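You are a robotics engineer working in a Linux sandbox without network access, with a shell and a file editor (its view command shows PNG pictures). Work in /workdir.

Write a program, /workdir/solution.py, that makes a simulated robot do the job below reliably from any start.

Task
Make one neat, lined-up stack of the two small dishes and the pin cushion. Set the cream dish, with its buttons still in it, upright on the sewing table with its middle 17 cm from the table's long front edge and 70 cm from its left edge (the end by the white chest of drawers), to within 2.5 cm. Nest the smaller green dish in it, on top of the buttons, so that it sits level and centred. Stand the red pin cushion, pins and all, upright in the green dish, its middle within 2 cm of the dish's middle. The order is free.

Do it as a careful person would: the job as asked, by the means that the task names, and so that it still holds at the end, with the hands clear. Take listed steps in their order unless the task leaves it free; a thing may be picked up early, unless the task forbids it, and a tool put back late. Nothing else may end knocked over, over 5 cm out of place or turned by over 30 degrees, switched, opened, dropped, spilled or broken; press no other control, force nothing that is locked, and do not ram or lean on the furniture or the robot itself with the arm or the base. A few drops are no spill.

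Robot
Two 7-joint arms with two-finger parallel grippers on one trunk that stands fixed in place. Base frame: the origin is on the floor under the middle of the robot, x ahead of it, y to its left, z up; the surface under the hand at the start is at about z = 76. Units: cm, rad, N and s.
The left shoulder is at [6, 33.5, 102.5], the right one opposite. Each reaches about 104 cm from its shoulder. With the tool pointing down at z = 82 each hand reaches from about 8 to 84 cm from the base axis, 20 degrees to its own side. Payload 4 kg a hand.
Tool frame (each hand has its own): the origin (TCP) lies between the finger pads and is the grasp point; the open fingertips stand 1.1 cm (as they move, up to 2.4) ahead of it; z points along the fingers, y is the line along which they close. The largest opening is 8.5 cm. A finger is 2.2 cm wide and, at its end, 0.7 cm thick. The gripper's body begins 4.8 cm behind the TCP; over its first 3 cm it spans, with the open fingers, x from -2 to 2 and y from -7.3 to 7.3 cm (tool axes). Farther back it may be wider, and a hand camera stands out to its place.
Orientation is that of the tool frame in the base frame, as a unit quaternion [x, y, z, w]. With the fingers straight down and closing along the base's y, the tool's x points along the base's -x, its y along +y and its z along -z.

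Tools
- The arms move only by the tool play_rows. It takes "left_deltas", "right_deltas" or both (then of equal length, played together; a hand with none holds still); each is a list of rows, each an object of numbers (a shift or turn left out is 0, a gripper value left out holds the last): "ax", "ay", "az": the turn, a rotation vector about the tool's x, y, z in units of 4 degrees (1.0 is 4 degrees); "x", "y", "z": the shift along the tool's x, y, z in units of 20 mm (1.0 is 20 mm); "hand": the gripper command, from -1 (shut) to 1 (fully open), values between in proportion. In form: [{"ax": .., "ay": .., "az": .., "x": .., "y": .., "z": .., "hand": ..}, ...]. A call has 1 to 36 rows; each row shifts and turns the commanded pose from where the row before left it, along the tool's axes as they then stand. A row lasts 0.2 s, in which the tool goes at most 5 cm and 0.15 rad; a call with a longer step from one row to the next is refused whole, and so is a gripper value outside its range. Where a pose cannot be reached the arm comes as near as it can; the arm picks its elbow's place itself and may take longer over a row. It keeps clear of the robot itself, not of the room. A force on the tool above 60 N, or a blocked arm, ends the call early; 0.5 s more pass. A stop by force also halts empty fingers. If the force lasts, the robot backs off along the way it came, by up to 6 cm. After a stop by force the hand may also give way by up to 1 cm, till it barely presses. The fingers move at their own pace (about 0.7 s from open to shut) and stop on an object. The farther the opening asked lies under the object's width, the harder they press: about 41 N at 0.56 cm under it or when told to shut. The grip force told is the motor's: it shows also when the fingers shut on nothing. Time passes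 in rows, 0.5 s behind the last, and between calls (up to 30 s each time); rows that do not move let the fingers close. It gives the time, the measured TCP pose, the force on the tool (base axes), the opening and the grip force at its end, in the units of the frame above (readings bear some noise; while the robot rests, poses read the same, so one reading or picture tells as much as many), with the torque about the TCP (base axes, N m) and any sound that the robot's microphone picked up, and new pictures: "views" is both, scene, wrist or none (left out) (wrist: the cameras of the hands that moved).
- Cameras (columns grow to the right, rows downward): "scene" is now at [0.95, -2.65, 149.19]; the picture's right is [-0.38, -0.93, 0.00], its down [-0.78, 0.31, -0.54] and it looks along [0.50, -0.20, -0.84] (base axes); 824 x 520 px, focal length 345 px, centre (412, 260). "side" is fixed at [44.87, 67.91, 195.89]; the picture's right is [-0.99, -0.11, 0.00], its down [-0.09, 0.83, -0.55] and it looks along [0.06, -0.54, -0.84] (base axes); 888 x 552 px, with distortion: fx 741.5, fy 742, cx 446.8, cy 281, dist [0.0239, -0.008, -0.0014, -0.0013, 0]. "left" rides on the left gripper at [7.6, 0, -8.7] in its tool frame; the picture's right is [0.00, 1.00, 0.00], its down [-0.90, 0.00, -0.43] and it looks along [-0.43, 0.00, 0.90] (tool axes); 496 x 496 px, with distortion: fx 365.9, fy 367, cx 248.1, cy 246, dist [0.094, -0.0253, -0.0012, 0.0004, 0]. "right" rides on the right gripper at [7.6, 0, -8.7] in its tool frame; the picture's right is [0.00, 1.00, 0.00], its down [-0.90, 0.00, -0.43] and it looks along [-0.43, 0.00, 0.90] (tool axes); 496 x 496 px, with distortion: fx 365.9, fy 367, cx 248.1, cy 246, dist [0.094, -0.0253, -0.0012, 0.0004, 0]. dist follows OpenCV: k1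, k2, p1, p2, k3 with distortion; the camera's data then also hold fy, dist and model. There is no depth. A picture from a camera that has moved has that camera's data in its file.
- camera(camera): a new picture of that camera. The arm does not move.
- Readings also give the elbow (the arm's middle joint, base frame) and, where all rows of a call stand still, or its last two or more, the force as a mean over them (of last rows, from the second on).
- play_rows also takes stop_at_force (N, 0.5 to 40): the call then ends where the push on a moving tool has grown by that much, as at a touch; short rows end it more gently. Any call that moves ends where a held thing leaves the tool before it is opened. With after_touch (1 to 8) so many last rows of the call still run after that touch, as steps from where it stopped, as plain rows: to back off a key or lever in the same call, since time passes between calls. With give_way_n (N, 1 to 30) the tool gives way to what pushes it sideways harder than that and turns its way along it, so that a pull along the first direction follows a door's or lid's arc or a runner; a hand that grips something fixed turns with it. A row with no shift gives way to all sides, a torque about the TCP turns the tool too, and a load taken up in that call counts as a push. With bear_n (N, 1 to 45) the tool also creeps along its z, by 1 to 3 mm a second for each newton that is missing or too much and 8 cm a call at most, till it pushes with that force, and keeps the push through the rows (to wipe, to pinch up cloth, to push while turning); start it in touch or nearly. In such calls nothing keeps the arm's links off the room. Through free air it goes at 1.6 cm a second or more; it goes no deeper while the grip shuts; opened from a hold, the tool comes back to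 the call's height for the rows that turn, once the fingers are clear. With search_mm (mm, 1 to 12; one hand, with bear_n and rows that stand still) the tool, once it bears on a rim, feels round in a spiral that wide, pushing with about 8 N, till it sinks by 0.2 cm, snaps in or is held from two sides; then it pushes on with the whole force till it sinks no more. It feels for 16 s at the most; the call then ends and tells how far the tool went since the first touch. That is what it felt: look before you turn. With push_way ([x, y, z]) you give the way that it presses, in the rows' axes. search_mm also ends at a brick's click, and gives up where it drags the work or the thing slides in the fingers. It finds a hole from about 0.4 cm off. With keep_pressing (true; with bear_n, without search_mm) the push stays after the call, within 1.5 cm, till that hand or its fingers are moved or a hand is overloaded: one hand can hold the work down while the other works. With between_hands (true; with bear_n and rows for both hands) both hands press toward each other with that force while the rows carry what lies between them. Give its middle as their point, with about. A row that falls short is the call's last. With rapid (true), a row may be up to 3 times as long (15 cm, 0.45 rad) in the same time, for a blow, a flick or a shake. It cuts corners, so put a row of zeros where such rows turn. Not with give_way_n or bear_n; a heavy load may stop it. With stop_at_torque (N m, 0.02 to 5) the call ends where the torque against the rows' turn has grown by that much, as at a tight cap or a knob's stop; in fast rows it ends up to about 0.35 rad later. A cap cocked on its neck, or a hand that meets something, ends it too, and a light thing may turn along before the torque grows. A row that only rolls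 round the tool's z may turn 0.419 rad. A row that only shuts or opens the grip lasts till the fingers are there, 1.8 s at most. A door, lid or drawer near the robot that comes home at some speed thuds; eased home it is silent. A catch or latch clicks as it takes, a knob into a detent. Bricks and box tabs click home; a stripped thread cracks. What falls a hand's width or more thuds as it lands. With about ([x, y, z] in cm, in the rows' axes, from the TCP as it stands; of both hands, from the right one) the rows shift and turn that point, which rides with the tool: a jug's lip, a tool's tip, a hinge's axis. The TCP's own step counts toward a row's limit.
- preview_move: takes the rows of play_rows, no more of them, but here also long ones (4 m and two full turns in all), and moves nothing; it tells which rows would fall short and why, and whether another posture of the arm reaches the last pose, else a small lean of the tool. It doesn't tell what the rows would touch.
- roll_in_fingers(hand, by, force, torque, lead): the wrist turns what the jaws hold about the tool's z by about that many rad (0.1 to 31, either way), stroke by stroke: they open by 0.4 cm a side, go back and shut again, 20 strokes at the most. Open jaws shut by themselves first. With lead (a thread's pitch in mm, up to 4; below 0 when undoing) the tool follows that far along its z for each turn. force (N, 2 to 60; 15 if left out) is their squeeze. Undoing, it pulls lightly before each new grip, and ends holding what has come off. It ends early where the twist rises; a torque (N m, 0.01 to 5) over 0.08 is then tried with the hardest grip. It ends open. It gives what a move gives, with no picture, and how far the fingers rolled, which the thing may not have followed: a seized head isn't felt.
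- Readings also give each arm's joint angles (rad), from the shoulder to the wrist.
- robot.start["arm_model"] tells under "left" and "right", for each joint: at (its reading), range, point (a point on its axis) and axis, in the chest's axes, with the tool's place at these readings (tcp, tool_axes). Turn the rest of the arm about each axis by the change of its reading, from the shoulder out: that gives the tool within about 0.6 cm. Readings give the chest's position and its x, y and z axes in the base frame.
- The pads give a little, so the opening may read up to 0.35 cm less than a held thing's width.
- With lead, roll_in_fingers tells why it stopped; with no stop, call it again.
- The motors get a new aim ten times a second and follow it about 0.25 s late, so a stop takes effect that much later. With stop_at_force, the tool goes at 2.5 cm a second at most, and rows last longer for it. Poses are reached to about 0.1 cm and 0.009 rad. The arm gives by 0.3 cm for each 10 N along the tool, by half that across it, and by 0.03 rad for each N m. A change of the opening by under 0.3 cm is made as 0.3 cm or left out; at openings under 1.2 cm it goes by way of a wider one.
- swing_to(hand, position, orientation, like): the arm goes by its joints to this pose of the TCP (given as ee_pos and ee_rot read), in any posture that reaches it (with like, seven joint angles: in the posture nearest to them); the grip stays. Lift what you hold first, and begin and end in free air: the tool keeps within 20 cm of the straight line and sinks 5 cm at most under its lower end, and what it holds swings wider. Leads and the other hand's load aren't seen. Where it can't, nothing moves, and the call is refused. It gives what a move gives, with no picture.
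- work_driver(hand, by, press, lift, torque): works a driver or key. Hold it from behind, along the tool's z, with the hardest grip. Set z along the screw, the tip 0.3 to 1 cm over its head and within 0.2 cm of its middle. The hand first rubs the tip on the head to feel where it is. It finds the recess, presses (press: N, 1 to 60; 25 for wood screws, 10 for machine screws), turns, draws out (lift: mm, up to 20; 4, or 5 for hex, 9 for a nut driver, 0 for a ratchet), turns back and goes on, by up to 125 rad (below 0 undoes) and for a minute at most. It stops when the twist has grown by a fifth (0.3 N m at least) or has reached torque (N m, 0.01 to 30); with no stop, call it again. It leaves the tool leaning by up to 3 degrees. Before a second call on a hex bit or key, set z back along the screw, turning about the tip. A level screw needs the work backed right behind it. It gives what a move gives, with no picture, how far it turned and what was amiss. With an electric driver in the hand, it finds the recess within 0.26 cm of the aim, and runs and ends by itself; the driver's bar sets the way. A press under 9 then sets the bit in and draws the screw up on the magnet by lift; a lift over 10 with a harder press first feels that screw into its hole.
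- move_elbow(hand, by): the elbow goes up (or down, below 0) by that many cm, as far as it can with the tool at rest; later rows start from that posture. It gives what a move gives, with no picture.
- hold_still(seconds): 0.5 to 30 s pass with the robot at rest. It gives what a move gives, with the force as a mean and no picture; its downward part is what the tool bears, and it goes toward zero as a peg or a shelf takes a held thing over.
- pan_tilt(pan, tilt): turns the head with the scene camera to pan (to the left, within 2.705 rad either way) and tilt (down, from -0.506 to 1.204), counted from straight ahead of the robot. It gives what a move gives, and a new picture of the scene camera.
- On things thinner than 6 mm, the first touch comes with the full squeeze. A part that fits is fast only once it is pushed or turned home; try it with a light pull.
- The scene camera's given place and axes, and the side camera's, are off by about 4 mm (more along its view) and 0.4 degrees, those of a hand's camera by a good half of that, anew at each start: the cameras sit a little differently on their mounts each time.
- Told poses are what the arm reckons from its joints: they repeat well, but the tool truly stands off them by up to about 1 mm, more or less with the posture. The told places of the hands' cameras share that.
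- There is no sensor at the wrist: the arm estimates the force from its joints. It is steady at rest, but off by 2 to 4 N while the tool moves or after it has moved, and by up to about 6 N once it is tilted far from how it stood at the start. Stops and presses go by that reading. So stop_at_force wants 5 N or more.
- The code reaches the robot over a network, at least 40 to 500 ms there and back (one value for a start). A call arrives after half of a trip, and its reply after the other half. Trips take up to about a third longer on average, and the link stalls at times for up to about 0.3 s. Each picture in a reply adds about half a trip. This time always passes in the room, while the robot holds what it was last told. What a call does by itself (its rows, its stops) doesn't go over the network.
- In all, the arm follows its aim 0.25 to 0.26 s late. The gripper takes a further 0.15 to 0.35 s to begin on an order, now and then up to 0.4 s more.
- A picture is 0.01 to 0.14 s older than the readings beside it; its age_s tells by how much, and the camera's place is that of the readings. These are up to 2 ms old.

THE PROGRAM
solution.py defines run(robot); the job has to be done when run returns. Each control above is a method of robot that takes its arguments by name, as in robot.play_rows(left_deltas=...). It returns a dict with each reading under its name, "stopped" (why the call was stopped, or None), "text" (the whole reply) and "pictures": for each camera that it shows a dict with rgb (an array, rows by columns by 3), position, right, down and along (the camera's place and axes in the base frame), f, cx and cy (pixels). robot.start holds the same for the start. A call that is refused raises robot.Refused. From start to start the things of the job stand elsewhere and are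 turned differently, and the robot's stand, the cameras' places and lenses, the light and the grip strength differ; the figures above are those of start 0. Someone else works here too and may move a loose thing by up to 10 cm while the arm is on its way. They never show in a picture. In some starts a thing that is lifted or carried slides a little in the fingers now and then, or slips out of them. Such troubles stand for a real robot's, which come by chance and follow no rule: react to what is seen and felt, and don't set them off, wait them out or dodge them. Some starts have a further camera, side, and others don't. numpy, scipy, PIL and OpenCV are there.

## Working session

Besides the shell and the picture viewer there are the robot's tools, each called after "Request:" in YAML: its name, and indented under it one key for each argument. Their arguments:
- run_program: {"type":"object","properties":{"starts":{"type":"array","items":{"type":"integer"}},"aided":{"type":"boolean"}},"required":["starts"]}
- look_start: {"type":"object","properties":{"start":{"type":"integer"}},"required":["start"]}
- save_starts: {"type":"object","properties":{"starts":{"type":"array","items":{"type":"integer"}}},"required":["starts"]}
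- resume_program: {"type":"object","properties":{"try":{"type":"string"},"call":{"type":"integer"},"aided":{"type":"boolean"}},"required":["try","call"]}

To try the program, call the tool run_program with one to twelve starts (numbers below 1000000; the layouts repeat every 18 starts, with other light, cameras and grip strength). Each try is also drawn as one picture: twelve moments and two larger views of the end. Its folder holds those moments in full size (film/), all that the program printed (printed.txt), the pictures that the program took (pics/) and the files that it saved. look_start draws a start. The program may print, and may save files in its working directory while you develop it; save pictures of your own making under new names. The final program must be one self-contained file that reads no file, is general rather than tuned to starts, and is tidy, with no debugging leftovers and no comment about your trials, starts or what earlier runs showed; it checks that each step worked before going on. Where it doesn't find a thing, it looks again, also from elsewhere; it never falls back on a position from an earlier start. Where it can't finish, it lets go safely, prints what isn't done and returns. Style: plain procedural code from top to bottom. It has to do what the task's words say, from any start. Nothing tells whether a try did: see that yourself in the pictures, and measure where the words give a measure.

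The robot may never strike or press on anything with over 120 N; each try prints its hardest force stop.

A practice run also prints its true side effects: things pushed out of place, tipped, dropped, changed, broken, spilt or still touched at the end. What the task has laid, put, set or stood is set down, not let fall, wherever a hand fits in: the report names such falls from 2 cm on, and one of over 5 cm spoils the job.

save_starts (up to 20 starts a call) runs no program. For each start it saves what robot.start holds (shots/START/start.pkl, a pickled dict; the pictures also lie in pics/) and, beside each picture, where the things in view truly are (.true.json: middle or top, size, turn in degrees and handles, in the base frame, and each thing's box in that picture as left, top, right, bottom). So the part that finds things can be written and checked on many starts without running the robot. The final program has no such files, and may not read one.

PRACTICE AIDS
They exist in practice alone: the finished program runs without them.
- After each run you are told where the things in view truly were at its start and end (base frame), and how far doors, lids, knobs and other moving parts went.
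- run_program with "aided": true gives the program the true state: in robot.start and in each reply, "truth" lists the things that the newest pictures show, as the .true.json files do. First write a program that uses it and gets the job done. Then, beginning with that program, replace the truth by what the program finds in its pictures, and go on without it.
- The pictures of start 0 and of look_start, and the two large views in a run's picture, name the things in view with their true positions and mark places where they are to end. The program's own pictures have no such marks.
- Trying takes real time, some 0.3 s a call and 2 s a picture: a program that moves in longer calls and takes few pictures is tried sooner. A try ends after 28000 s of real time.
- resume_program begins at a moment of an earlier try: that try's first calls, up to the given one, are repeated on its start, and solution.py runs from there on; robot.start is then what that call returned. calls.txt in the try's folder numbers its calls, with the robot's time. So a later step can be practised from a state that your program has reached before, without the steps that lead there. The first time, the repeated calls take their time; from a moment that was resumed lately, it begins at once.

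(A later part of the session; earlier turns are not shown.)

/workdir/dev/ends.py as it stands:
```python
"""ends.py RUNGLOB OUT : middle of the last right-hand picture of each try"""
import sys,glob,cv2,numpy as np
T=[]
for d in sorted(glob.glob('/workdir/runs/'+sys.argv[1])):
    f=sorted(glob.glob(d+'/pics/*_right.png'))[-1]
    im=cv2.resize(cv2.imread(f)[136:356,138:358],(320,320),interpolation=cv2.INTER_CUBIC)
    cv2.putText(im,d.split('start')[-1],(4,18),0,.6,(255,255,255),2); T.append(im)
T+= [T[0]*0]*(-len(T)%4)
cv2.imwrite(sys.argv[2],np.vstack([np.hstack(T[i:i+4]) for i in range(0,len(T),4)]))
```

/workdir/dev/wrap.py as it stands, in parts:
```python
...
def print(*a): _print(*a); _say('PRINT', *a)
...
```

Request:
run_program:
  starts: [7311,18422,29533,40644,51755,62866,73977,85088,96199,307310,518421,729533]

```text
start 7311: the program ran to its end; ended at 217 s after 146 calls; force stops 0; side effects: none; picture: runs/037_start7311/film.png
truly, at the start (base frame, cm): button dish middle [86.0, 14.0, 77.8], turned -90.0 degrees; sewing table top [43.5, -45.0, 76.0], turned -90.0 degrees; pin dish middle [79.0, -24.0, 77.1], turned 155.0 degrees; pin cushion middle [91.4, -28.5, 78.3], turned -90.0 degrees; fabric offcut middle [64.4, 21.1, 76.1], its own corners [[60.0, 23.3, 76.1], [59.8, 20.8, 76.1], [68.8, 19.0, 76.1], [69.0, 21.5, 76.1]], 100% lying open; fabric offcut middle [64.5, 17.2, 76.1], its own corners [[59.7, 18.2, 76.1], [60.1, 15.8, 76.1], [69.3, 16.3, 76.1], [68.8, 18.8, 76.1]], 100% lying open; jersey swatch middle [64.0, 9.4, 76.0], its own corners [[57.5, 13.5, 76.0], [57.9, 5.0, 76.0], [70.4, 5.3, 76.0], [70.0, 13.8, 76.0]], 100% lying open; woven swatch middle [64.0, -13.1, 76.1], its own corners [[57.4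, -9.1, 76.1], [58.0, -17.6, 76.1], [70.5, -17.0, 76.1], [69.9, -8.6, 76.1]], 100% lying open; tailors chalk middle [75.2, 14.6, 76.3], turned -60.0 degrees; woven swatch middle [64.5, -1.6, 76.1], its own corners [[58.6, 3.3, 76.1], [57.9, -5.1, 76.1], [70.3, -6.5, 76.1], [71.0, 1.9, 76.1]], 100% lying open; tailors chalk middle [75.3, 8.5, 76.3], turned -90.0 degrees; foot pressure dial middle [85.8, -34.3, 101.8], turned to -0.0 degrees (shut -60.0, open 60.0); striped fabric middle [71.7, 43.6, 77.3], its own corners [[59.3, 58.1, 77.3], [59.7, 30.7, 77.5], [82.4, 29.9, 77.3], [82.1, 57.3, 77.3]], 100% lying open; wool pressing mat top [71.5, 44.0, 77.2], turned -90.0 degrees; red tension dial middle [79.0, -52.2, 102.6], turned to -0.0 degrees (shut -60.0, open 60.0); tweezer leg middle [73.2, -6.2, 76.4], turned to -0.0 degrees (shut 0.0, open 5.0)
truly, at the end (base frame, cm): button dish middle [47.8, -4.7, 77.8], turned -163.0 degrees; sewing table top [43.5, -45.0, 76.0], turned -90.0 degrees; pin dish middle [48.2, -4.7, 78.2], turned -111.0 degrees; pin cushion middle [48.2, -4.7, 80.0], turned 38.0 degrees
truly, parts that move: foot pressure dial turns from -60 (shut) to 60 (open) degrees: -0 at the start, -0 to -0 on the way, -0 at the end; red tension dial turns from -60 (shut) to 60 (open) degrees: -0 at the start, -0 to -0 on the way, -0 at the end; tweezer leg turns from 0 (shut) to 5 (open) degrees: -0 at the start, -0 to -0 on the way, -0 at the end; green tension dial turns from -60 (shut) to 60 (open) degrees: -0 at the start, -0 to -0 on the way, -0 at the end; yellow tension dial turns from -60 (shut) to 60 (open) degrees: -0 at the start, -0 to -0 on the way, -0 at the end; needle air button slides from 0 (shut) to 3 (open) mm: -0 at the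 start, -0 to -0 on the way, -0 at the end
Done. Off their places: the cream dish 0.3 cm, the green dish 0.3 cm, the pin cushion 0.4 cm.

start 18422: the program ran to its end; ended at 283 s after 168 calls; force stops 0; side effects: none; picture: runs/037_start18422/film.png
truly, at the start (base frame, cm): button dish middle [76.0, 24.0, 77.8], turned -90.0 degrees; sewing table top [33.5, -35.0, 76.0], turned -90.0 degrees; pin dish middle [67.9, -11.1, 77.1], turned 69.0 degrees; pin cushion middle [81.4, -18.5, 78.3], turned -90.0 degrees; needle air button middle [69.6, -29.0, 98.3], slid to -0.0 (shut 0.0, open 0.3); fabric offcut middle [54.5, 27.2, 76.1], its own corners [[49.7, 28.2, 76.1], [50.1, 25.8, 76.1], [59.3, 26.3, 76.1], [58.8, 28.8, 76.1]], 100% lying open; fabric offcut middle [54.4, 31.1, 76.1], its own corners [[50.0, 33.3, 76.1], [49.8, 30.8, 76.1], [58.8, 29.0, 76.1], [59.0, 31.5, 76.1]], 100% lying open; jersey swatch middle [54.0, 19.4, 76.0], its own corners [[47.5, 23.5, 76.0], [47.9, 15.0, 76.0], [60.4, 15.3, 76.0], [60.0, 23.8, 76.0]], 100% lying open; foot pressure dial middle [75.8, -24.3, 101.8], turned to -0.0 degrees (shut -60.0, open 60.0); tailors chalk middle [65.3, 24.6, 76.3], turned -60.0 degrees; needle bar middle [72.1, -33.8, 92.7], slid to 0.0 (shut 0.0, open 2.5); red tension dial middle [69.0, -42.2, 102.6], turned to -0.0 degrees (shut -60.0, open 60.0); tailors chalk middle [65.3, 18.5, 76.3], turned -90.0 degrees; pink thread middle [76.7, -34.5, 107.5]; green tension dial middle [69.0, -44.9, 102.6], turned to -0.0 degrees (shut -60.0, open 60.0); woven swatch middle [54.5, 8.4, 76.1], its own corners [[48.6, 13.3, 76.1], [47.9, 4.9, 76.1], [60.3, 3.5, 76.1], [61.0, 11.9, 76.1]], 100% lying open
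truly, at the end (base frame, cm): button dish middle [38.4, 5.0, 77.8], turned -169.0 degrees; sewing table top [33.5, -35.0, 76.0], turned -90.0 degrees; pin dish middle [38.4, 5.0, 78.2], turned -178.0 degrees; pin cushion middle [38.3, 4.6, 80.0], turned 39.0 degrees; blue tension dial middle [69.0, -50.1, 102.6], turned to -0.0 degrees (shut -60.0, open 60.0); pedal middle [54.2, -65.0, 79.7], turned to -0.0 degrees (shut 0.0, open 12.0); yellow tension dial middle [69.0, -47.5, 102.6], turned to -0.0 degrees (shut -60.0, open 60.0); green tension dial middle [69.0, -44.9, 102.6], turned to -0.0 degrees (shut -60.0, open 60.0); red tension dial middle [69.0, -42.2, 102.6], turned to -0.0 degrees (shut -60.0, open 60.0); foot control middle [54.2, -65.0, 76.9], turned -90.0 degrees; front cover middle [61.7, -48.0, 78.6], turned to 90.0 degrees (shut 0.0, open 90.0)
truly, parts that move: needle air button slides from 0 (shut) to 3 (open) mm: -0 at the start, -0 to -0 on the way, -0 at the end; foot pressure dial turns from -60 (shut) to 60 (open) degrees: -0 at the start, -0 to -0 on the way, -0 at the end; needle bar slides from 0 (shut) to 25 (open) mm: 0 at the start, 0 to 0 on the way, 0 at the end; red tension dial turns from -60 (shut) to 60 (open) degrees: -0 at the start, -0 to -0 on the way, -0 at the end; green tension dial turns from -60 (shut) to 60 (open) degrees: -0 at the start, -0 to -0 on the way, -0 at the end; feed dog slides from -3 (shut) to 3 (open) mm: 0 at the start, 0 to 0 on the way, 0 at the end; presser foot slides from -1 (shut) to 5 (open) mm: -0 at the start, -0 to -0 on the way, -0 at the end; yellow tension dial turns from -60 (shut) to 60 (open) degrees: -0 at the start, -0 to -0 on the way, -0 at the end
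The green dish has slipped out of the fingers.
Done. Off their places: the cream dish 0.2 cm, the green dish 0.1 cm, the pin cushion 0.4 cm.

start 29533: the program ran to its end; ended at 219 s after 141 calls; force stops 0; side effects: none; picture: runs/037_start29533/film.png
truly, at the start (base frame, cm): button dish middle [81.0, 24.0, 77.8], turned -90.0 degrees; sewing table top [38.5, -35.0, 76.0], turned -90.0 degrees; pin dish middle [72.6, -11.3, 77.1], turned 1.0 degrees; pin cushion middle [86.4, -18.5, 78.3], turned -90.0 degrees; needle air button middle [74.6, -29.0, 98.3], slid to -0.0 (shut 0.0, open 0.3); foot pressure dial middle [80.8, -24.3, 101.8], turned to -0.0 degrees (shut -60.0, open 60.0); red tension dial middle [74.0, -42.2, 102.6], turned to -0.0 degrees (shut -60.0, open 60.0); needle bar middle [77.1, -33.8, 92.7], slid to 0.0 (shut 0.0, open 2.5); green tension dial middle [74.0, -44.9, 102.6], turned to -0.0 degrees (shut -60.0, open 60.0); feed dog middle [77.0, -33.5, 86.9], slid to 0.0 (shut -0.3, open 0.3); pink thread middle [81.7, -34.5, 107.5]; woven swatch middle [59.0, -3.1, 76.1], its own corners [[52.4, 0.9, 76.1], [53.0, -7.6, 76.1], [65.5, -7.0, 76.1], [64.9, 1.4, 76.1]], 100% lying open; presser foot middle [78.8, -33.6, 88.7], slid to -0.0 (shut -0.1, open 0.5); yellow tension dial middle [74.0, -47.5, 102.6], turned to -0.0 degrees (shut -60.0, open 60.0); blue tension dial middle [74.0, -50.1, 102.6], turned to -0.0 degrees (shut -60.0, open 60.0); white thread tail middle [82.9, -31.0, 87.2]
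truly, at the end (base frame, cm): button dish middle [43.4, 4.7, 77.8], turned -168.0 degrees; sewing table top [38.5, -35.0, 76.0], turned -90.0 degrees; pin dish middle [43.7, 4.6, 78.2], turned 92.0 degrees; pin cushion middle [44.0, 4.8, 80.0], turned 34.0 degrees; pedal middle [59.2, -65.0, 79.7], turned to -0.0 degrees (shut 0.0, open 12.0)
truly, parts that move: needle air button slides from 0 (shut) to 3 (open) mm: -0 at the start, -0 to -0 on the way, -0 at the end; foot pressure dial turns from -60 (shut) to 60 (open) degrees: -0 at the start, -0 to -0 on the way, -0 at the end; red tension dial turns from -60 (shut) to 60 (open) degrees: -0 at the start, -0 to -0 on the way, -0 at the end; needle bar slides from 0 (shut) to 25 (open) mm: 0 at the start, 0 to 0 on the way, 0 at the end; green tension dial turns from -60 (shut) to 60 (open) degrees: -0 at the start, -0 to -0 on the way, -0 at the end; feed dog slides from -3 (shut) to 3 (open) mm: 0 at the start, 0 to 0 on the way, 0 at the end; presser foot slides from -1 (shut) to 5 (open) mm: -0 at the start, -0 to -0 on the way, -0 at the end; yellow tension dial turns from -60 (shut) to 60 (open) degrees: -0 at the start, -0 to -0 on the way, -0 at the end
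Done. Off their places: the cream dish 0.6 cm, the green dish 0.3 cm, the pin cushion 0.6 cm.

start 40644: the program ran to its end; ended at 209 s after 142 calls; force stops 0; side effects: none; picture: runs/037_start40644/film.png
truly, at the start (base frame, cm): button dish middle [76.0, 19.0, 77.8], turned -90.0 degrees; sewing table top [33.5, -40.0, 76.0], turned -90.0 degrees; pin dish middle [67.9, -17.4, 77.1], turned 172.0 degrees; pin cushion middle [81.4, -23.5, 78.3], turned -90.0 degrees; fabric offcut middle [54.5, 22.2, 76.1], its own corners [[49.7, 23.2, 76.1], [50.1, 20.8, 76.1], [59.3, 21.3, 76.1], [58.8, 23.8, 76.1]], 100% lying open; foot pressure dial middle [75.8, -29.3, 101.8], turned to -0.0 degrees (shut -60.0, open 60.0); fabric offcut middle [54.4, 26.1, 76.1], its own corners [[50.0, 28.3, 76.1], [49.8, 25.8, 76.1], [58.8, 24.0, 76.1], [59.0, 26.5, 76.1]], 100% lying open; jersey swatch middle [54.0, 14.4, 76.0], its own corners [[47.5, 18.5, 76.0], [47.9, 10.0, 76.0], [60.4, 10.3, 76.0], [60.0, 18.8, 76.0]], 100% lying open; needle bar middle [72.1, -38.8, 92.7], slid to 0.0 (shut 0.0, open 2.5); red tension dial middle [69.0, -47.2, 102.6], turned to -0.0 degrees (shut -60.0, open 60.0); tailors chalk middle [65.3, 19.6, 76.3], turned -60.0 degrees; pink thread middle [76.7, -39.5, 107.5]; green tension dial middle [69.0, -49.9, 102.6], turned to -0.0 degrees (shut -60.0, open 60.0); tailors chalk middle [65.3, 13.5, 76.3], turned -90.0 degrees; feed dog middle [72.0, -38.5, 86.9], slid to 0.0 (shut -0.3, open 0.3); presser foot middle [73.8, -38.6, 88.7], slid to -0.0 (shut -0.1, open 0.5)
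truly, at the end (base frame, cm): button dish middle [38.3, 0.4, 77.8], turned -163.0 degrees; sewing table top [33.5, -40.0, 76.0], turned -90.0 degrees; pin dish middle [38.0, 0.2, 78.2], turned -86.0 degrees; pin cushion middle [37.9, 0.4, 80.0], turned 38.0 degrees; green tension dial middle [69.0, -49.9, 102.6], turned to -0.0 degrees (shut -60.0, open 60.0); yellow tension dial middle [69.0, -52.5, 102.6], turned to -0.0 degrees (shut -60.0, open 60.0); red tension dial middle [69.0, -47.2, 102.6], turned to -0.0 degrees (shut -60.0, open 60.0); blue tension dial middle [69.0, -55.1, 102.6], turned to -0.0 degrees (shut -60.0, open 60.0); pedal middle [54.2, -70.0, 79.7], turned to -0.0 degrees (shut 0.0, open 12.0); front cover middle [61.7, -53.0, 78.6], turned to 90.0 degrees (shut 0.0, open 90.0)
truly, parts that move: foot pressure dial turns from -60 (shut) to 60 (open) degrees: -0 at the start, -0 to -0 on the way, -0 at the end; needle bar slides from 0 (shut) to 25 (open) mm: 0 at the start, 0 to 0 on the way, 0 at the end; red tension dial turns from -60 (shut) to 60 (open) degrees: -0 at the start, -0 to -0 on the way, -0 at the end; green tension dial turns from -60 (shut) to 60 (open) degrees: -0 at the start, -0 to -0 on the way, -0 at the end; feed dog slides from -3 (shut) to 3 (open) mm: 0 at the start, 0 to 0 on the way, 0 at the end; presser foot slides from -1 (shut) to 5 (open) mm: -0 at the start, -0 to -0 on the way, -0 at the end; yellow tension dial turns from -60 (shut) to 60 (open) degrees: -0 at the start, -0 to -0 on the way, -0 at the end; blue tension dial turns from -60 (shut) to 60 (open) degrees: -0 at the start, -0 to -0 on the way, -0 at the end
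Done. Off their places: the cream dish 0.5 cm, the green dish 0.2 cm, the pin cushion 0.4 cm.

start 51755: the program ran to its end; ended at 249 s after 144 calls; force stops 0; side effects: none; picture: runs/037_start51755/film.png
truly, at the start (base frame, cm): button dish middle [86.0, 19.0, 77.8], turned -90.0 degrees; sewing table top [43.5, -40.0, 76.0], turned -90.0 degrees; pin dish middle [77.6, -17.0, 77.1], turned 57.0 degrees; pin cushion middle [91.4, -23.4, 78.3], turned -90.0 degrees; woven swatch middle [64.0, -8.1, 76.1], its own corners [[57.4, -4.1, 76.1], [58.0, -12.6, 76.1], [70.5, -12.0, 76.1], [69.9, -3.6, 76.1]], 100% lying open; needle air button middle [79.6, -34.0, 98.3], slid to -0.0 (shut 0.0, open 0.3)
truly, at the end (base frame, cm): button dish middle [48.2, 0.1, 77.8], turned -169.0 degrees; sewing table top [43.5, -40.0, 76.0], turned -90.0 degrees; pin dish middle [48.4, 0.0, 78.2], turned 154.0 degrees; pin cushion middle [48.3, 0.2, 80.0], turned 39.0 degrees
truly, parts that move: needle air button slides from 0 (shut) to 3 (open) mm: -0 at the start, -0 to -0 on the way, -0 at the end; tweezer leg turns from 0 (shut) to 5 (open) degrees: -0 at the start, -0 to -0 on the way, -0 at the end; foot pressure dial turns from -60 (shut) to 60 (open) degrees: -0 at the start, -0 to -0 on the way, -0 at the end
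Done. Off their places: the cream dish 0.3 cm, the green dish 0.2 cm, the pin cushion 0.4 cm.

start 62866: the program ran to its end; ended at 246 s after 149 calls; force stops 0; side effects: none; picture: runs/037_start62866/film.png
truly, at the start (base frame, cm): button dish middle [81.0, 14.0, 77.8], turned -90.0 degrees; sewing table top [38.5, -45.0, 76.0], turned -90.0 degrees; pin dish middle [75.8, -20.0, 77.1], turned 3.0 degrees; pin cushion middle [86.4, -28.5, 78.3], turned -90.0 degrees; needle air button middle [74.6, -39.0, 98.3], slid to -0.0 (shut 0.0, open 0.3); woven swatch middle [59.0, -13.1, 76.1], its own corners [[52.4, -9.1, 76.1], [53.0, -17.6, 76.1], [65.5, -17.0, 76.1], [64.9, -8.6, 76.1]], 100% lying open; foot pressure dial middle [80.8, -34.3, 101.8], turned to -0.0 degrees (shut -60.0, open 60.0); red tension dial middle [74.0, -52.2, 102.6], turned to -0.0 degrees (shut -60.0, open 60.0); feed dog middle [77.0, -43.5, 86.9], slid to 0.0 (shut -0.3, open 0.3); presser foot middle [78.8, -43.6, 88.7], slid to -0.0 (shut -0.1, open 0.5); green tension dial middle [74.0, -54.9, 102.6], turned to -0.0 degrees (shut -60.0, open 60.0); pink thread middle [81.7, -44.5, 107.5]; woven swatch middle [59.5, -1.6, 76.1], its own corners [[53.6, 3.3, 76.1], [52.9, -5.1, 76.1], [65.3, -6.5, 76.1], [66.0, 1.9, 76.1]], 100% lying open; tweezer leg middle [68.2, -6.2, 76.4], turned to -0.0 degrees (shut 0.0, open 5.0); yellow tension dial middle [74.0, -57.5, 102.6], turned to -0.0 degrees (shut -60.0, open 60.0); tweezers middle [68.8, -7.0, 76.4], turned -90.0 degrees
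truly, at the end (base frame, cm): button dish middle [43.2, -5.3, 77.8], turned -167.0 degrees; sewing table top [38.5, -45.0, 76.0], turned -90.0 degrees; pin dish middle [43.4, -5.5, 78.2], turned 84.0 degrees; pin cushion middle [43.8, -5.2, 80.0], turned 32.0 degrees
truly, parts that move: needle air button slides from 0 (shut) to 3 (open) mm: -0 at the start, -0 to -0 on the way, -0 at the end; foot pressure dial turns from -60 (shut) to 60 (open) degrees: -0 at the start, -0 to -0 on the way, -0 at the end; red tension dial turns from -60 (shut) to 60 (open) degrees: -0 at the start, -0 to -0 on the way, -0 at the end; feed dog slides from -3 (shut) to 3 (open) mm: 0 at the start, 0 to 0 on the way, 0 at the end; presser foot slides from -1 (shut) to 5 (open) mm: -0 at the start, -0 to -0 on the way, -0 at the end; green tension dial turns from -60 (shut) to 60 (open) degrees: -0 at the start, -0 to -0 on the way, -0 at the end; tweezer leg turns from 0 (shut) to 5 (open) degrees: -0 at the start, -0 to -0 on the way, -0 at the end; yellow tension dial turns from -60 (shut) to 60 (open) degrees: -0 at the start, -0 to -0 on the way, -0 at the end
Done. Off their places: the cream dish 0.3 cm, the green dish 0.4 cm, the pin cushion 0.7 cm.

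start 73977: the program ran to its end; ended at 222 s after 139 calls; force stops 0; side effects: none; picture: runs/037_start73977/film.png
truly, at the start (base frame, cm): button dish middle [86.0, 19.0, 77.8], turned -90.0 degrees; sewing table top [43.5, -40.0, 76.0], turned -90.0 degrees; pin dish middle [78.8, -20.0, 77.1], turned 61.0 degrees; pin cushion middle [91.4, -23.4, 78.3], turned -90.0 degrees; woven swatch middle [64.0, -8.1, 76.1], its own corners [[57.4, -4.1, 76.1], [58.0, -12.6, 76.1], [70.5, -12.0, 76.1], [69.9, -3.6, 76.1]], 100% lying open; foot pressure dial middle [85.8, -29.3, 101.8], turned to -0.0 degrees (shut -60.0, open 60.0); red tension dial middle [79.1, -47.2, 102.6], turned to -0.0 degrees (shut -60.0, open 60.0); feed dog middle [82.0, -38.5, 86.9], slid to 0.0 (shut -0.3, open 0.3); green tension dial middle [79.1, -49.8, 102.6], turned to -0.0 degrees (shut -60.0, open 60.0); presser foot middle [83.9, -38.6, 88.7], slid to -0.0 (shut -0.1, open 0.5); pink thread middle [86.7, -39.5, 107.5]; yellow tension dial middle [79.1, -52.5, 102.6], turned to -0.0 degrees (shut -60.0, open 60.0); woven swatch middle [64.5, 3.4, 76.1], its own corners [[58.6, 8.3, 76.1], [57.9, -0.1, 76.1], [70.3, -1.5, 76.1], [71.0, 6.9, 76.1]], 100% lying open; tweezer leg middle [73.2, -1.2, 76.4], turned to -0.0 degrees (shut 0.0, open 5.0); blue tension dial middle [79.1, -55.1, 102.6], turned to -0.0 degrees (shut -60.0, open 60.0); front cover middle [71.7, -53.0, 78.6], turned to 90.0 degrees (shut 0.0, open 90.0)
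truly, at the end (base frame, cm): button dish middle [47.9, -0.2, 77.8], turned -167.0 degrees; sewing table top [43.5, -40.0, 76.0], turned -90.0 degrees; pin dish middle [47.7, -0.3, 78.2], turned 156.0 degrees; pin cushion middle [47.7, -0.1, 80.0], turned 35.0 degrees
truly, parts that move: foot pressure dial turns from -60 (shut) to 60 (open) degrees: -0 at the start, -0 to -0 on the way, -0 at the end; red tension dial turns from -60 (shut) to 60 (open) degrees: -0 at the start, -0 to -0 on the way, -0 at the end; feed dog slides from -3 (shut) to 3 (open) mm: 0 at the start, 0 to 0 on the way, 0 at the end; green tension dial turns from -60 (shut) to 60 (open) degrees: -0 at the start, -0 to -0 on the way, -0 at the end; presser foot slides from -1 (shut) to 5 (open) mm: -0 at the start, -0 to -0 on the way, -0 at the end; yellow tension dial turns from -60 (shut) to 60 (open) degrees: -0 at the start, -0 to -0 on the way, -0 at the end; tweezer leg turns from 0 (shut) to 5 (open) degrees: -0 at the start, -0 to -0 on the way, -0 at the end; blue tension dial turns from -60 (shut) to 60 (open) degrees: -0 at the start, -0 to -0 on the way, -0 at the end
Done. Off their places: the cream dish 0.2 cm, the green dish 0.1 cm, the pin cushion 0.4 cm.

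start 85088: the program ran to its end; ended at 240 s after 150 calls; force stops 0; side effects: none; picture: runs/037_start85088/film.png
truly, at the start (base frame, cm): button dish middle [86.0, 14.0, 77.8], turned -90.0 degrees; sewing table top [43.5, -45.0, 76.0], turned -90.0 degrees; pin dish middle [78.3, -20.8, 77.1], turned 97.0 degrees; pin cushion middle [91.4, -28.5, 78.3], turned -90.0 degrees; woven swatch middle [64.0, -13.1, 76.1], its own corners [[57.4, -9.1, 76.1], [58.0, -17.6, 76.1], [70.5, -17.0, 76.1], [69.9, -8.6, 76.1]], 100% lying open; striped fabric middle [71.7, 43.6, 77.3], its own corners [[59.3, 58.1, 77.3], [59.7, 30.7, 77.5], [82.4, 29.9, 77.3], [82.1, 57.3, 77.3]], 100% lying open; wool pressing mat top [71.5, 44.0, 77.2], turned -90.0 degrees
truly, at the end (base frame, cm): button dish middle [47.6, -5.2, 77.8], turned -159.0 degrees; sewing table top [43.5, -45.0, 76.0], turned -90.0 degrees; pin dish middle [47.6, -5.0, 78.2], turned 178.0 degrees; pin cushion middle [47.7, -5.2, 80.0], turned 38.0 degrees
truly, parts that move: tweezer leg turns from 0 (shut) to 5 (open) degrees: -0 at the start, -0 to -0 on the way, -0 at the end; needle air button slides from 0 (shut) to 3 (open) mm: -0 at the start, -0 to -0 on the way, -0 at the end; foot pressure dial turns from -60 (shut) to 60 (open) degrees: -0 at the start, -0 to -0 on the way, -0 at the end
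Done. Off their places: the cream dish 0.7 cm, the green dish 0.2 cm, the pin cushion 0.3 cm.

start 96199: the program ran to its end; ended at 231 s after 142 calls; force stops 0; side effects: none; picture: runs/037_start96199/film.png
truly, at the start (base frame, cm): button dish middle [74.9, 26.1, 77.8], turned -88.0 degrees; sewing table top [33.5, -35.0, 76.0], turned -90.0 degrees; pin dish middle [69.5, -7.8, 77.1], turned -90.0 degrees; pin cushion middle [81.4, -18.5, 78.3], turned -90.0 degrees; foot pressure dial middle [75.8, -24.3, 101.8], turned to -0.0 degrees (shut -60.0, open 60.0); needle bar middle [72.1, -33.8, 92.7], slid to 0.0 (shut 0.0, open 2.5); red tension dial middle [69.0, -42.2, 102.6], turned to -0.0 degrees (shut -60.0, open 60.0); feed dog middle [72.0, -33.5, 86.9], slid to 0.0 (shut -0.3, open 0.3); presser foot middle [73.8, -33.6, 88.7], slid to -0.0 (shut -0.1, open 0.5); jersey swatch middle [54.0, 19.4, 76.0], its own corners [[47.5, 23.5, 76.0], [47.9, 15.0, 76.0], [60.4, 15.3, 76.0], [60.0, 23.8, 76.0]], 100% lying open; pink thread middle [76.7, -34.5, 107.5]; fabric offcut middle [54.5, 27.2, 76.1], its own corners [[49.7, 28.2, 76.1], [50.1, 25.8, 76.1], [59.3, 26.3, 76.1], [58.8, 28.8, 76.1]], 100% lying open; woven swatch middle [54.0, -3.1, 76.1], its own corners [[47.4, 0.9, 76.1], [48.0, -7.6, 76.1], [60.5, -7.0, 76.1], [59.9, 1.4, 76.1]], 100% lying open; green tension dial middle [69.0, -44.9, 102.6], turned to -0.0 degrees (shut -60.0, open 60.0); fabric offcut middle [54.4, 31.1, 76.1], its own corners [[50.0, 33.3, 76.1], [49.8, 30.8, 76.1], [58.8, 29.0, 76.1], [59.0, 31.5, 76.1]], 100% lying open; white thread tail middle [77.9, -31.0, 87.2]
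truly, at the end (base frame, cm): button dish middle [38.6, 4.7, 77.8], turned -166.0 degrees; sewing table top [33.5, -35.0, 76.0], turned -90.0 degrees; pin dish middle [38.7, 4.5, 78.2], turned 3.0 degrees; pin cushion middle [39.0, 4.7, 80.0], turned 33.0 degrees; blue tension dial middle [69.0, -50.1, 102.6], turned to -0.0 degrees (shut -60.0, open 60.0); pedal middle [54.2, -65.0, 79.7], turned to -0.0 degrees (shut 0.0, open 12.0); yellow tension dial middle [69.0, -47.5, 102.6], turned to -0.0 degrees (shut -60.0, open 60.0); green tension dial middle [69.0, -44.9, 102.6], turned to -0.0 degrees (shut -60.0, open 60.0); red tension dial middle [69.0, -42.2, 102.6], turned to -0.0 degrees (shut -60.0, open 60.0); foot control middle [54.2, -65.0, 76.9], turned -90.0 degrees; front cover middle [61.7, -48.0, 78.6], turned to 90.0 degrees (shut 0.0, open 90.0)
truly, parts that move: foot pressure dial turns from -60 (shut) to 60 (open) degrees: -0 at the start, -0 to -0 on the way, -0 at the end; needle bar slides from 0 (shut) to 25 (open) mm: 0 at the start, 0 to 0 on the way, 0 at the end; red tension dial turns from -60 (shut) to 60 (open) degrees: -0 at the start, -0 to -0 on the way, -0 at the end; feed dog slides from -3 (shut) to 3 (open) mm: 0 at the start, 0 to 0 on the way, 0 at the end; presser foot slides from -1 (shut) to 5 (open) mm: -0 at the start, -0 to -0 on the way, -0 at the end; green tension dial turns from -60 (shut) to 60 (open) degrees: -0 at the start, -0 to -0 on the way, -0 at the end; yellow tension dial turns from -60 (shut) to 60 (open) degrees: -0 at the start, -0 to -0 on the way, -0 at the end; blue tension dial turns from -60 (shut) to 60 (open) degrees: -0 at the start, -0 to -0 on the way, -0 at the end
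Done. Off their places: the cream dish 1.0 cm, the green dish 0.2 cm, the pin cushion 0.8 cm.

start 307310: the program ran to its end; ended at 203 s after 141 calls; force stops 0; side effects: none; picture: runs/037_start307310/film.png
truly, at the start (base frame, cm): button dish middle [76.0, 14.0, 77.8], turned -90.0 degrees; sewing table top [33.5, -45.0, 76.0], turned -90.0 degrees; pin dish middle [70.7, -20.5, 77.1], turned 94.0 degrees; pin cushion middle [81.4, -28.4, 78.3], turned -90.0 degrees; needle air button middle [69.6, -39.0, 98.3], slid to -0.0 (shut 0.0, open 0.3); fabric offcut middle [54.5, 17.2, 76.1], its own corners [[49.7, 18.2, 76.1], [50.1, 15.8, 76.1], [59.3, 16.3, 76.1], [58.8, 18.8, 76.1]], 100% lying open; fabric offcut middle [54.4, 21.1, 76.1], its own corners [[50.0, 23.3, 76.1], [49.8, 20.9, 76.1], [58.8, 19.1, 76.1], [59.0, 21.5, 76.1]], 100% lying open; jersey swatch middle [54.0, 9.4, 76.0], its own corners [[47.5, 13.5, 76.0], [47.9, 5.0, 76.0], [60.4, 5.4, 76.0], [60.0, 13.8, 76.0]], 100% lying open; foot pressure dial middle [75.8, -34.3, 101.8], turned to -0.0 degrees (shut -60.0, open 60.0); needle bar middle [72.1, -43.8, 92.7], slid to 0.0 (shut 0.0, open 2.5); tailors chalk middle [65.2, 14.6, 76.3], turned -60.0 degrees; red tension dial middle [69.1, -52.2, 102.6], turned to -0.0 degrees (shut -60.0, open 60.0); tailors chalk middle [65.3, 8.5, 76.3], turned -90.0 degrees; feed dog middle [72.0, -43.5, 86.9], slid to 0.0 (shut -0.3, open 0.3); green tension dial middle [69.1, -54.8, 102.6], turned to -0.0 degrees (shut -60.0, open 60.0); presser foot middle [73.9, -43.6, 88.7], slid to -0.0 (shut -0.1, open 0.5)
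truly, at the end (base frame, cm): button dish middle [38.3, -5.3, 77.8], turned -166.0 degrees; sewing table top [33.5, -45.0, 76.0], turned -90.0 degrees; pin dish middle [38.3, -5.2, 78.2], turned -170.0 degrees; pin cushion middle [38.6, -5.1, 80.0], turned 37.0 degrees; red tension dial middle [69.1, -52.2, 102.6], turned to -0.0 degrees (shut -60.0, open 60.0); green tension dial middle [69.1, -54.8, 102.6], turned to -0.0 degrees (shut -60.0, open 60.0); yellow tension dial middle [69.1, -57.5, 102.6], turned to -0.0 degrees (shut -60.0, open 60.0); blue tension dial middle [69.1, -60.1, 102.6], turned to -0.0 degrees (shut -60.0, open 60.0); needle air button middle [69.6, -39.0, 98.3], slid to -0.0 (shut 0.0, open 0.3)
truly, parts that move: needle air button slides from 0 (shut) to 3 (open) mm: -0 at the start, -0 to -0 on the way, -0 at the end; foot pressure dial turns from -60 (shut) to 60 (open) degrees: -0 at the start, -0 to -0 on the way, -0 at the end; needle bar slides from 0 (shut) to 25 (open) mm: 0 at the start, 0 to 0 on the way, 0 at the end; red tension dial turns from -60 (shut) to 60 (open) degrees: -0 at the start, -0 to -0 on the way, -0 at the end; feed dog slides from -3 (shut) to 3 (open) mm: 0 at the start, 0 to 0 on the way, 0 at the end; green tension dial turns from -60 (shut) to 60 (open) degrees: -0 at the start, -0 to -0 on the way, -0 at the end; presser foot slides from -1 (shut) to 5 (open) mm: -0 at the start, -0 to -0 on the way, -0 at the end; yellow tension dial turns from -60 (shut) to 60 (open) degrees: -0 at the start, -0 to -0 on the way, -0 at the end
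Done. Off their places: the cream dish 0.5 cm, the green dish 0.1 cm, the pin cushion 0.5 cm.

start 518421: the program ran to its end; ended at 260 s after 144 calls; force stops 0; side effects: none; picture: runs/037_start518421/film.png
truly, at the start (base frame, cm): button dish middle [86.0, 14.0, 77.8], turned -90.0 degrees; sewing table top [43.5, -45.0, 76.0], turned -90.0 degrees; pin dish middle [79.0, -24.0, 77.1], turned 155.0 degrees; pin cushion middle [91.4, -28.5, 78.3], turned -90.0 degrees; needle air button middle [79.6, -39.0, 98.3], slid to -0.0 (shut 0.0, open 0.3); red tension dial middle [79.0, -52.2, 102.6], turned to -0.0 degrees (shut -60.0, open 60.0); needle bar middle [82.1, -43.8, 92.7], slid to 0.0 (shut 0.0, open 2.5); green tension dial middle [79.0, -54.9, 102.6], turned to -0.0 degrees (shut -60.0, open 60.0); foot pressure dial middle [85.8, -34.3, 101.8], turned to -0.0 degrees (shut -60.0, open 60.0); yellow tension dial middle [79.0, -57.5, 102.6], turned to -0.0 degrees (shut -60.0, open 60.0); feed dog middle [82.0, -43.5, 86.9], slid to 0.0 (shut -0.3, open 0.3); pink thread middle [86.7, -44.5, 107.5]; presser foot middle [83.8, -43.6, 88.7], slid to -0.0 (shut -0.1, open 0.5); blue tension dial middle [79.0, -60.1, 102.6], turned to -0.0 degrees (shut -60.0, open 60.0); fabric offcut middle [64.5, 17.2, 76.1], its own corners [[59.7, 18.2, 76.1], [60.1, 15.8, 76.1], [69.3, 16.3, 76.1], [68.8, 18.8, 76.1]], 100% lying open; jersey swatch middle [64.0, 9.4, 76.0], its own corners [[57.5, 13.5, 76.0], [57.9, 5.0, 76.0], [70.4, 5.3, 76.0], [70.0, 13.8, 76.0]], 100% lying open
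truly, at the end (base frame, cm): button dish middle [48.0, -4.7, 77.8], turned -167.0 degrees; sewing table top [43.5, -45.0, 76.0], turned -90.0 degrees; pin dish middle [47.9, -5.0, 78.2], turned -111.0 degrees; pin cushion middle [47.6, -5.2, 80.0], turned 38.0 degrees
truly, parts that move: needle air button slides from 0 (shut) to 3 (open) mm: -0 at the start, -0 to -0 on the way, -0 at the end; red tension dial turns from -60 (shut) to 60 (open) degrees: -0 at the start, -0 to -0 on the way, -0 at the end; needle bar slides from 0 (shut) to 25 (open) mm: 0 at the start, 0 to 0 on the way, 0 at the end; green tension dial turns from -60 (shut) to 60 (open) degrees: -0 at the start, -0 to -0 on the way, -0 at the end; foot pressure dial turns from -60 (shut) to 60 (open) degrees: -0 at the start, -0 to -0 on the way, -0 at the end; yellow tension dial turns from -60 (shut) to 60 (open) degrees: -0 at the start, -0 to -0 on the way, -0 at the end; feed dog slides from -3 (shut) to 3 (open) mm: 0 at the start, 0 to 0 on the way, 0 at the end; presser foot slides from -1 (shut) to 5 (open) mm: -0 at the start, -0 to -0 on the way, -0 at the end
Done. Off their places: the cream dish 0.5 cm, the green dish 0.2 cm, the pin cushion 0.2 cm.

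start 729533: the program ran to its end; ended at 262 s after 143 calls; force stops 0; side effects: none; picture: runs/037_start729533/film.png
truly, at the start (base frame, cm): button dish middle [81.0, 19.0, 77.8], turned -90.0 degrees; sewing table top [38.5, -40.0, 76.0], turned -90.0 degrees; pin dish middle [74.3, -17.8, 77.1], turned -110.0 degrees; pin cushion middle [86.4, -23.5, 78.3], turned -90.0 degrees; needle air button middle [74.6, -34.0, 98.3], slid to -0.0 (shut 0.0, open 0.3); red tension dial middle [74.0, -47.2, 102.6], turned to -0.0 degrees (shut -60.0, open 60.0); foot pressure dial middle [80.8, -29.3, 101.8], turned to -0.0 degrees (shut -60.0, open 60.0); needle bar middle [77.1, -38.8, 92.7], slid to 0.0 (shut 0.0, open 2.5); green tension dial middle [74.0, -49.9, 102.6], turned to -0.0 degrees (shut -60.0, open 60.0); woven swatch middle [59.0, -8.1, 76.1], its own corners [[52.4, -4.1, 76.1], [53.0, -12.6, 76.1], [65.5, -12.0, 76.1], [64.9, -3.6, 76.1]], 100% lying open; feed dog middle [77.0, -38.5, 86.9], slid to 0.0 (shut -0.3, open 0.3); pink thread middle [81.7, -39.5, 107.5]; yellow tension dial middle [74.0, -52.5, 102.6], turned to -0.0 degrees (shut -60.0, open 60.0); presser foot middle [78.8, -38.6, 88.7], slid to -0.0 (shut -0.1, open 0.5); striped fabric middle [66.7, 48.6, 77.3], its own corners [[54.3, 63.1, 77.3], [54.7, 35.7, 77.5], [77.4, 34.9, 77.3], [77.1, 62.3, 77.3]], 100% lying open; wool pressing mat top [66.5, 49.0, 77.2], turned -90.0 degrees
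truly, at the end (base frame, cm): button dish middle [42.8, -0.2, 77.8], turned -165.0 degrees; sewing table top [38.5, -40.0, 76.0], turned -90.0 degrees; pin dish middle [43.0, -0.1, 78.2], turned -11.0 degrees; pin cushion middle [43.2, 0.6, 80.0], turned 36.0 degrees
truly, parts that move: needle air button slides from 0 (shut) to 3 (open) mm: -0 at the start, -0 to -0 on the way, -0 at the end; red tension dial turns from -60 (shut) to 60 (open) degrees: -0 at the start, -0 to -0 on the way, -0 at the end; foot pressure dial turns from -60 (shut) to 60 (open) degrees: -0 at the start, -0 to -0 on the way, -0 at the end; needle bar slides from 0 (shut) to 25 (open) mm: 0 at the start, 0 to 0 on the way, 0 at the end; green tension dial turns from -60 (shut) to 60 (open) degrees: -0 at the start, -0 to -0 on the way, -0 at the end; feed dog slides from -3 (shut) to 3 (open) mm: 0 at the start, 0 to 0 on the way, 0 at the end; yellow tension dial turns from -60 (shut) to 60 (open) degrees: -0 at the start, -0 to -0 on the way, -0 at the end; presser foot slides from -1 (shut) to 5 (open) mm: -0 at the start, -0 to -0 on the way, -0 at the end
Done. Off their places: the cream dish 0.2 cm, the green dish 0.2 cm, the pin cushion 0.9 cm.
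```

```bash
cd /workdir
python dev/ends.py '037_*' v/x.png; cmp solution.py runs/037_start7311/solution.py && echo same; grep -h -v '^Done' runs/03[67]_*/printed.txt; python - <<'E'
import numpy as np
# cream, table top, green, cushion (true, at the end)
R=[(47.8,-4.7,43.5,-45,48.2,-4.7,48.2,-4.7),(38.4,5,33.5,-35,38.4,5,38.3,4.6),(43.4,4.7,38.5,-35,43.7,4.6,44,4.8),(38.3,.4,33.5,-40,38,.2,37.9,.4),(48.2,.1,43.5,-40,48.4,0,48.3,.2),(43.2,-5.3,38.5,-45,43.4,-5.5,43.8,-5.2),(47.9,-.2,43.5,-40,47.7,-.3,47.7,-.1),(47.6,-5.2,43.5,-45,47.6,-5,47.7,-5.2),(38.6,4.7,33.5,-35,38.7,4.5,39,4.7),(38.3,-5.3,33.5,-45,38.3,-5.2,38.6,-5.1),(48,-4.7,43.5,-45,47.9,-5,47.6,-5.2),(42.8,-.2,38.5,-40,43,-.1,43.2,.6),
(38.3,0,33.5,-40,38.4,-.3,38.3,0),(37.9,-.6,33.5,-40,37.6,-.7,37.2,-.8),(38.4,-.6,33.5,-40,38.5,-.8,38.6,-1.2),(48.3,-.1,43.5,-40,48.6,-.1,49,.2),(42.9,-5.5,38.5,-45,42.9,-5.6,42.8,-5.3),(48.4,-5.4,43.5,-45,48.7,-5.5,49.2,-5.2),(48,-.1,43.5,-40,47.7,-.1,47.4,0),(48.3,-5.3,43.5,-45,48.4,-5.5,48.4,-6),(38.1,.1,33.5,-40,38.4,0,38.7,.2),(48.4,-5.1,43.5,-45,48.3,-5.3,48.2,-5.3),(38.7,-4.7,33.5,-45,38.7,-4.6,38.2,-5.1),(43.5,-5,38.5,-45,43.6,-5.3,43.6,-4.8)]
R=np.array(R); n=lambda a:np.hypot(*a.T).max().round(2)
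print(len(R),'cream',n(R[:,:2]-R[:,2:4]-[4.5,40]),'green',n(R[:,4:6]-R[:,:2]),'cushion',n(R[:,6:]-R[:,4:6]))
E
```

```text
same
The green dish has slipped out of the fingers.
The green dish has slipped out of the fingers.
24 cream 0.76 green 0.4 cushion 0.73
```

View /workdir/v/x.png

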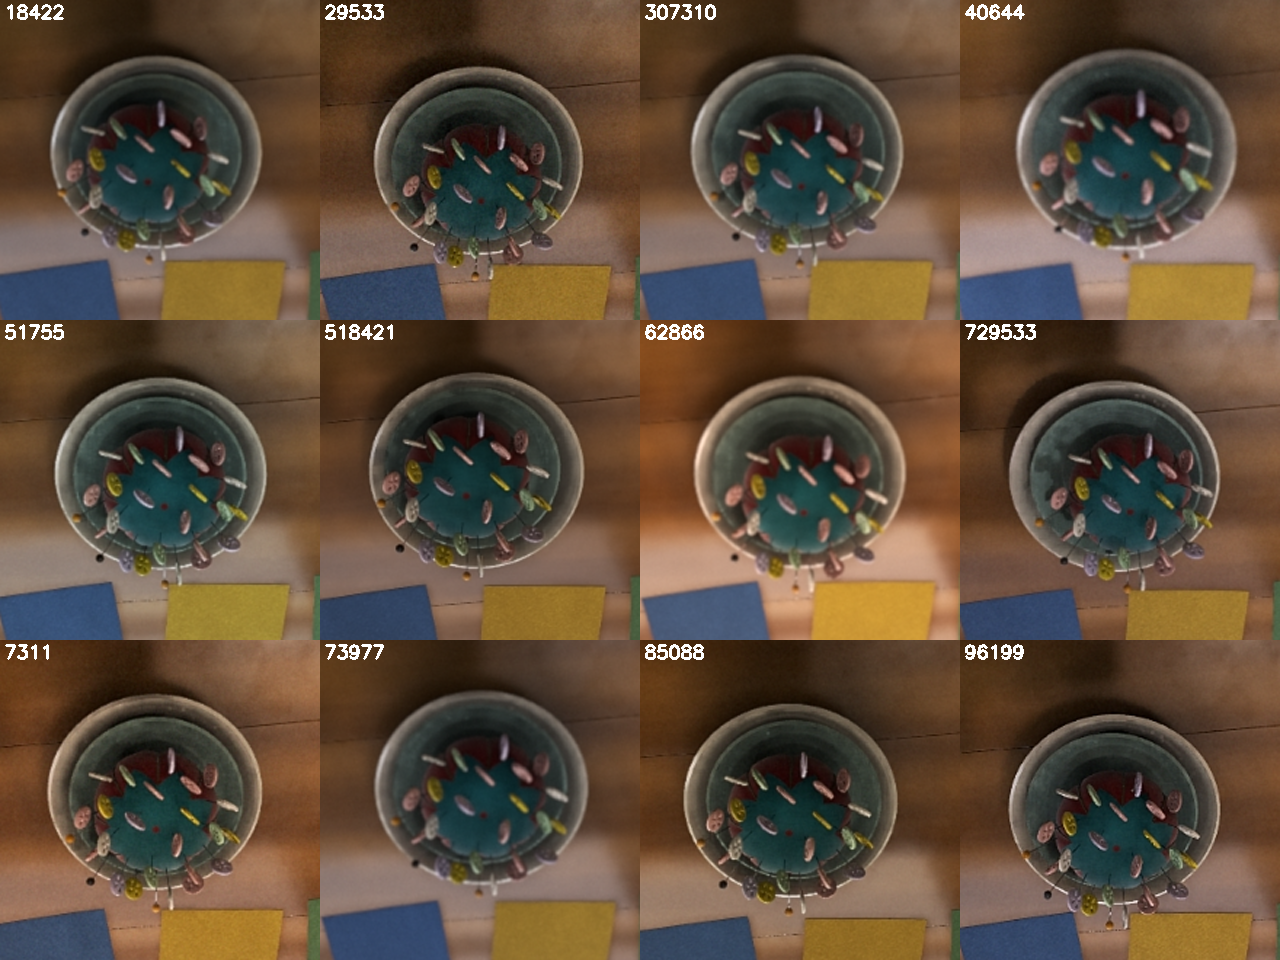

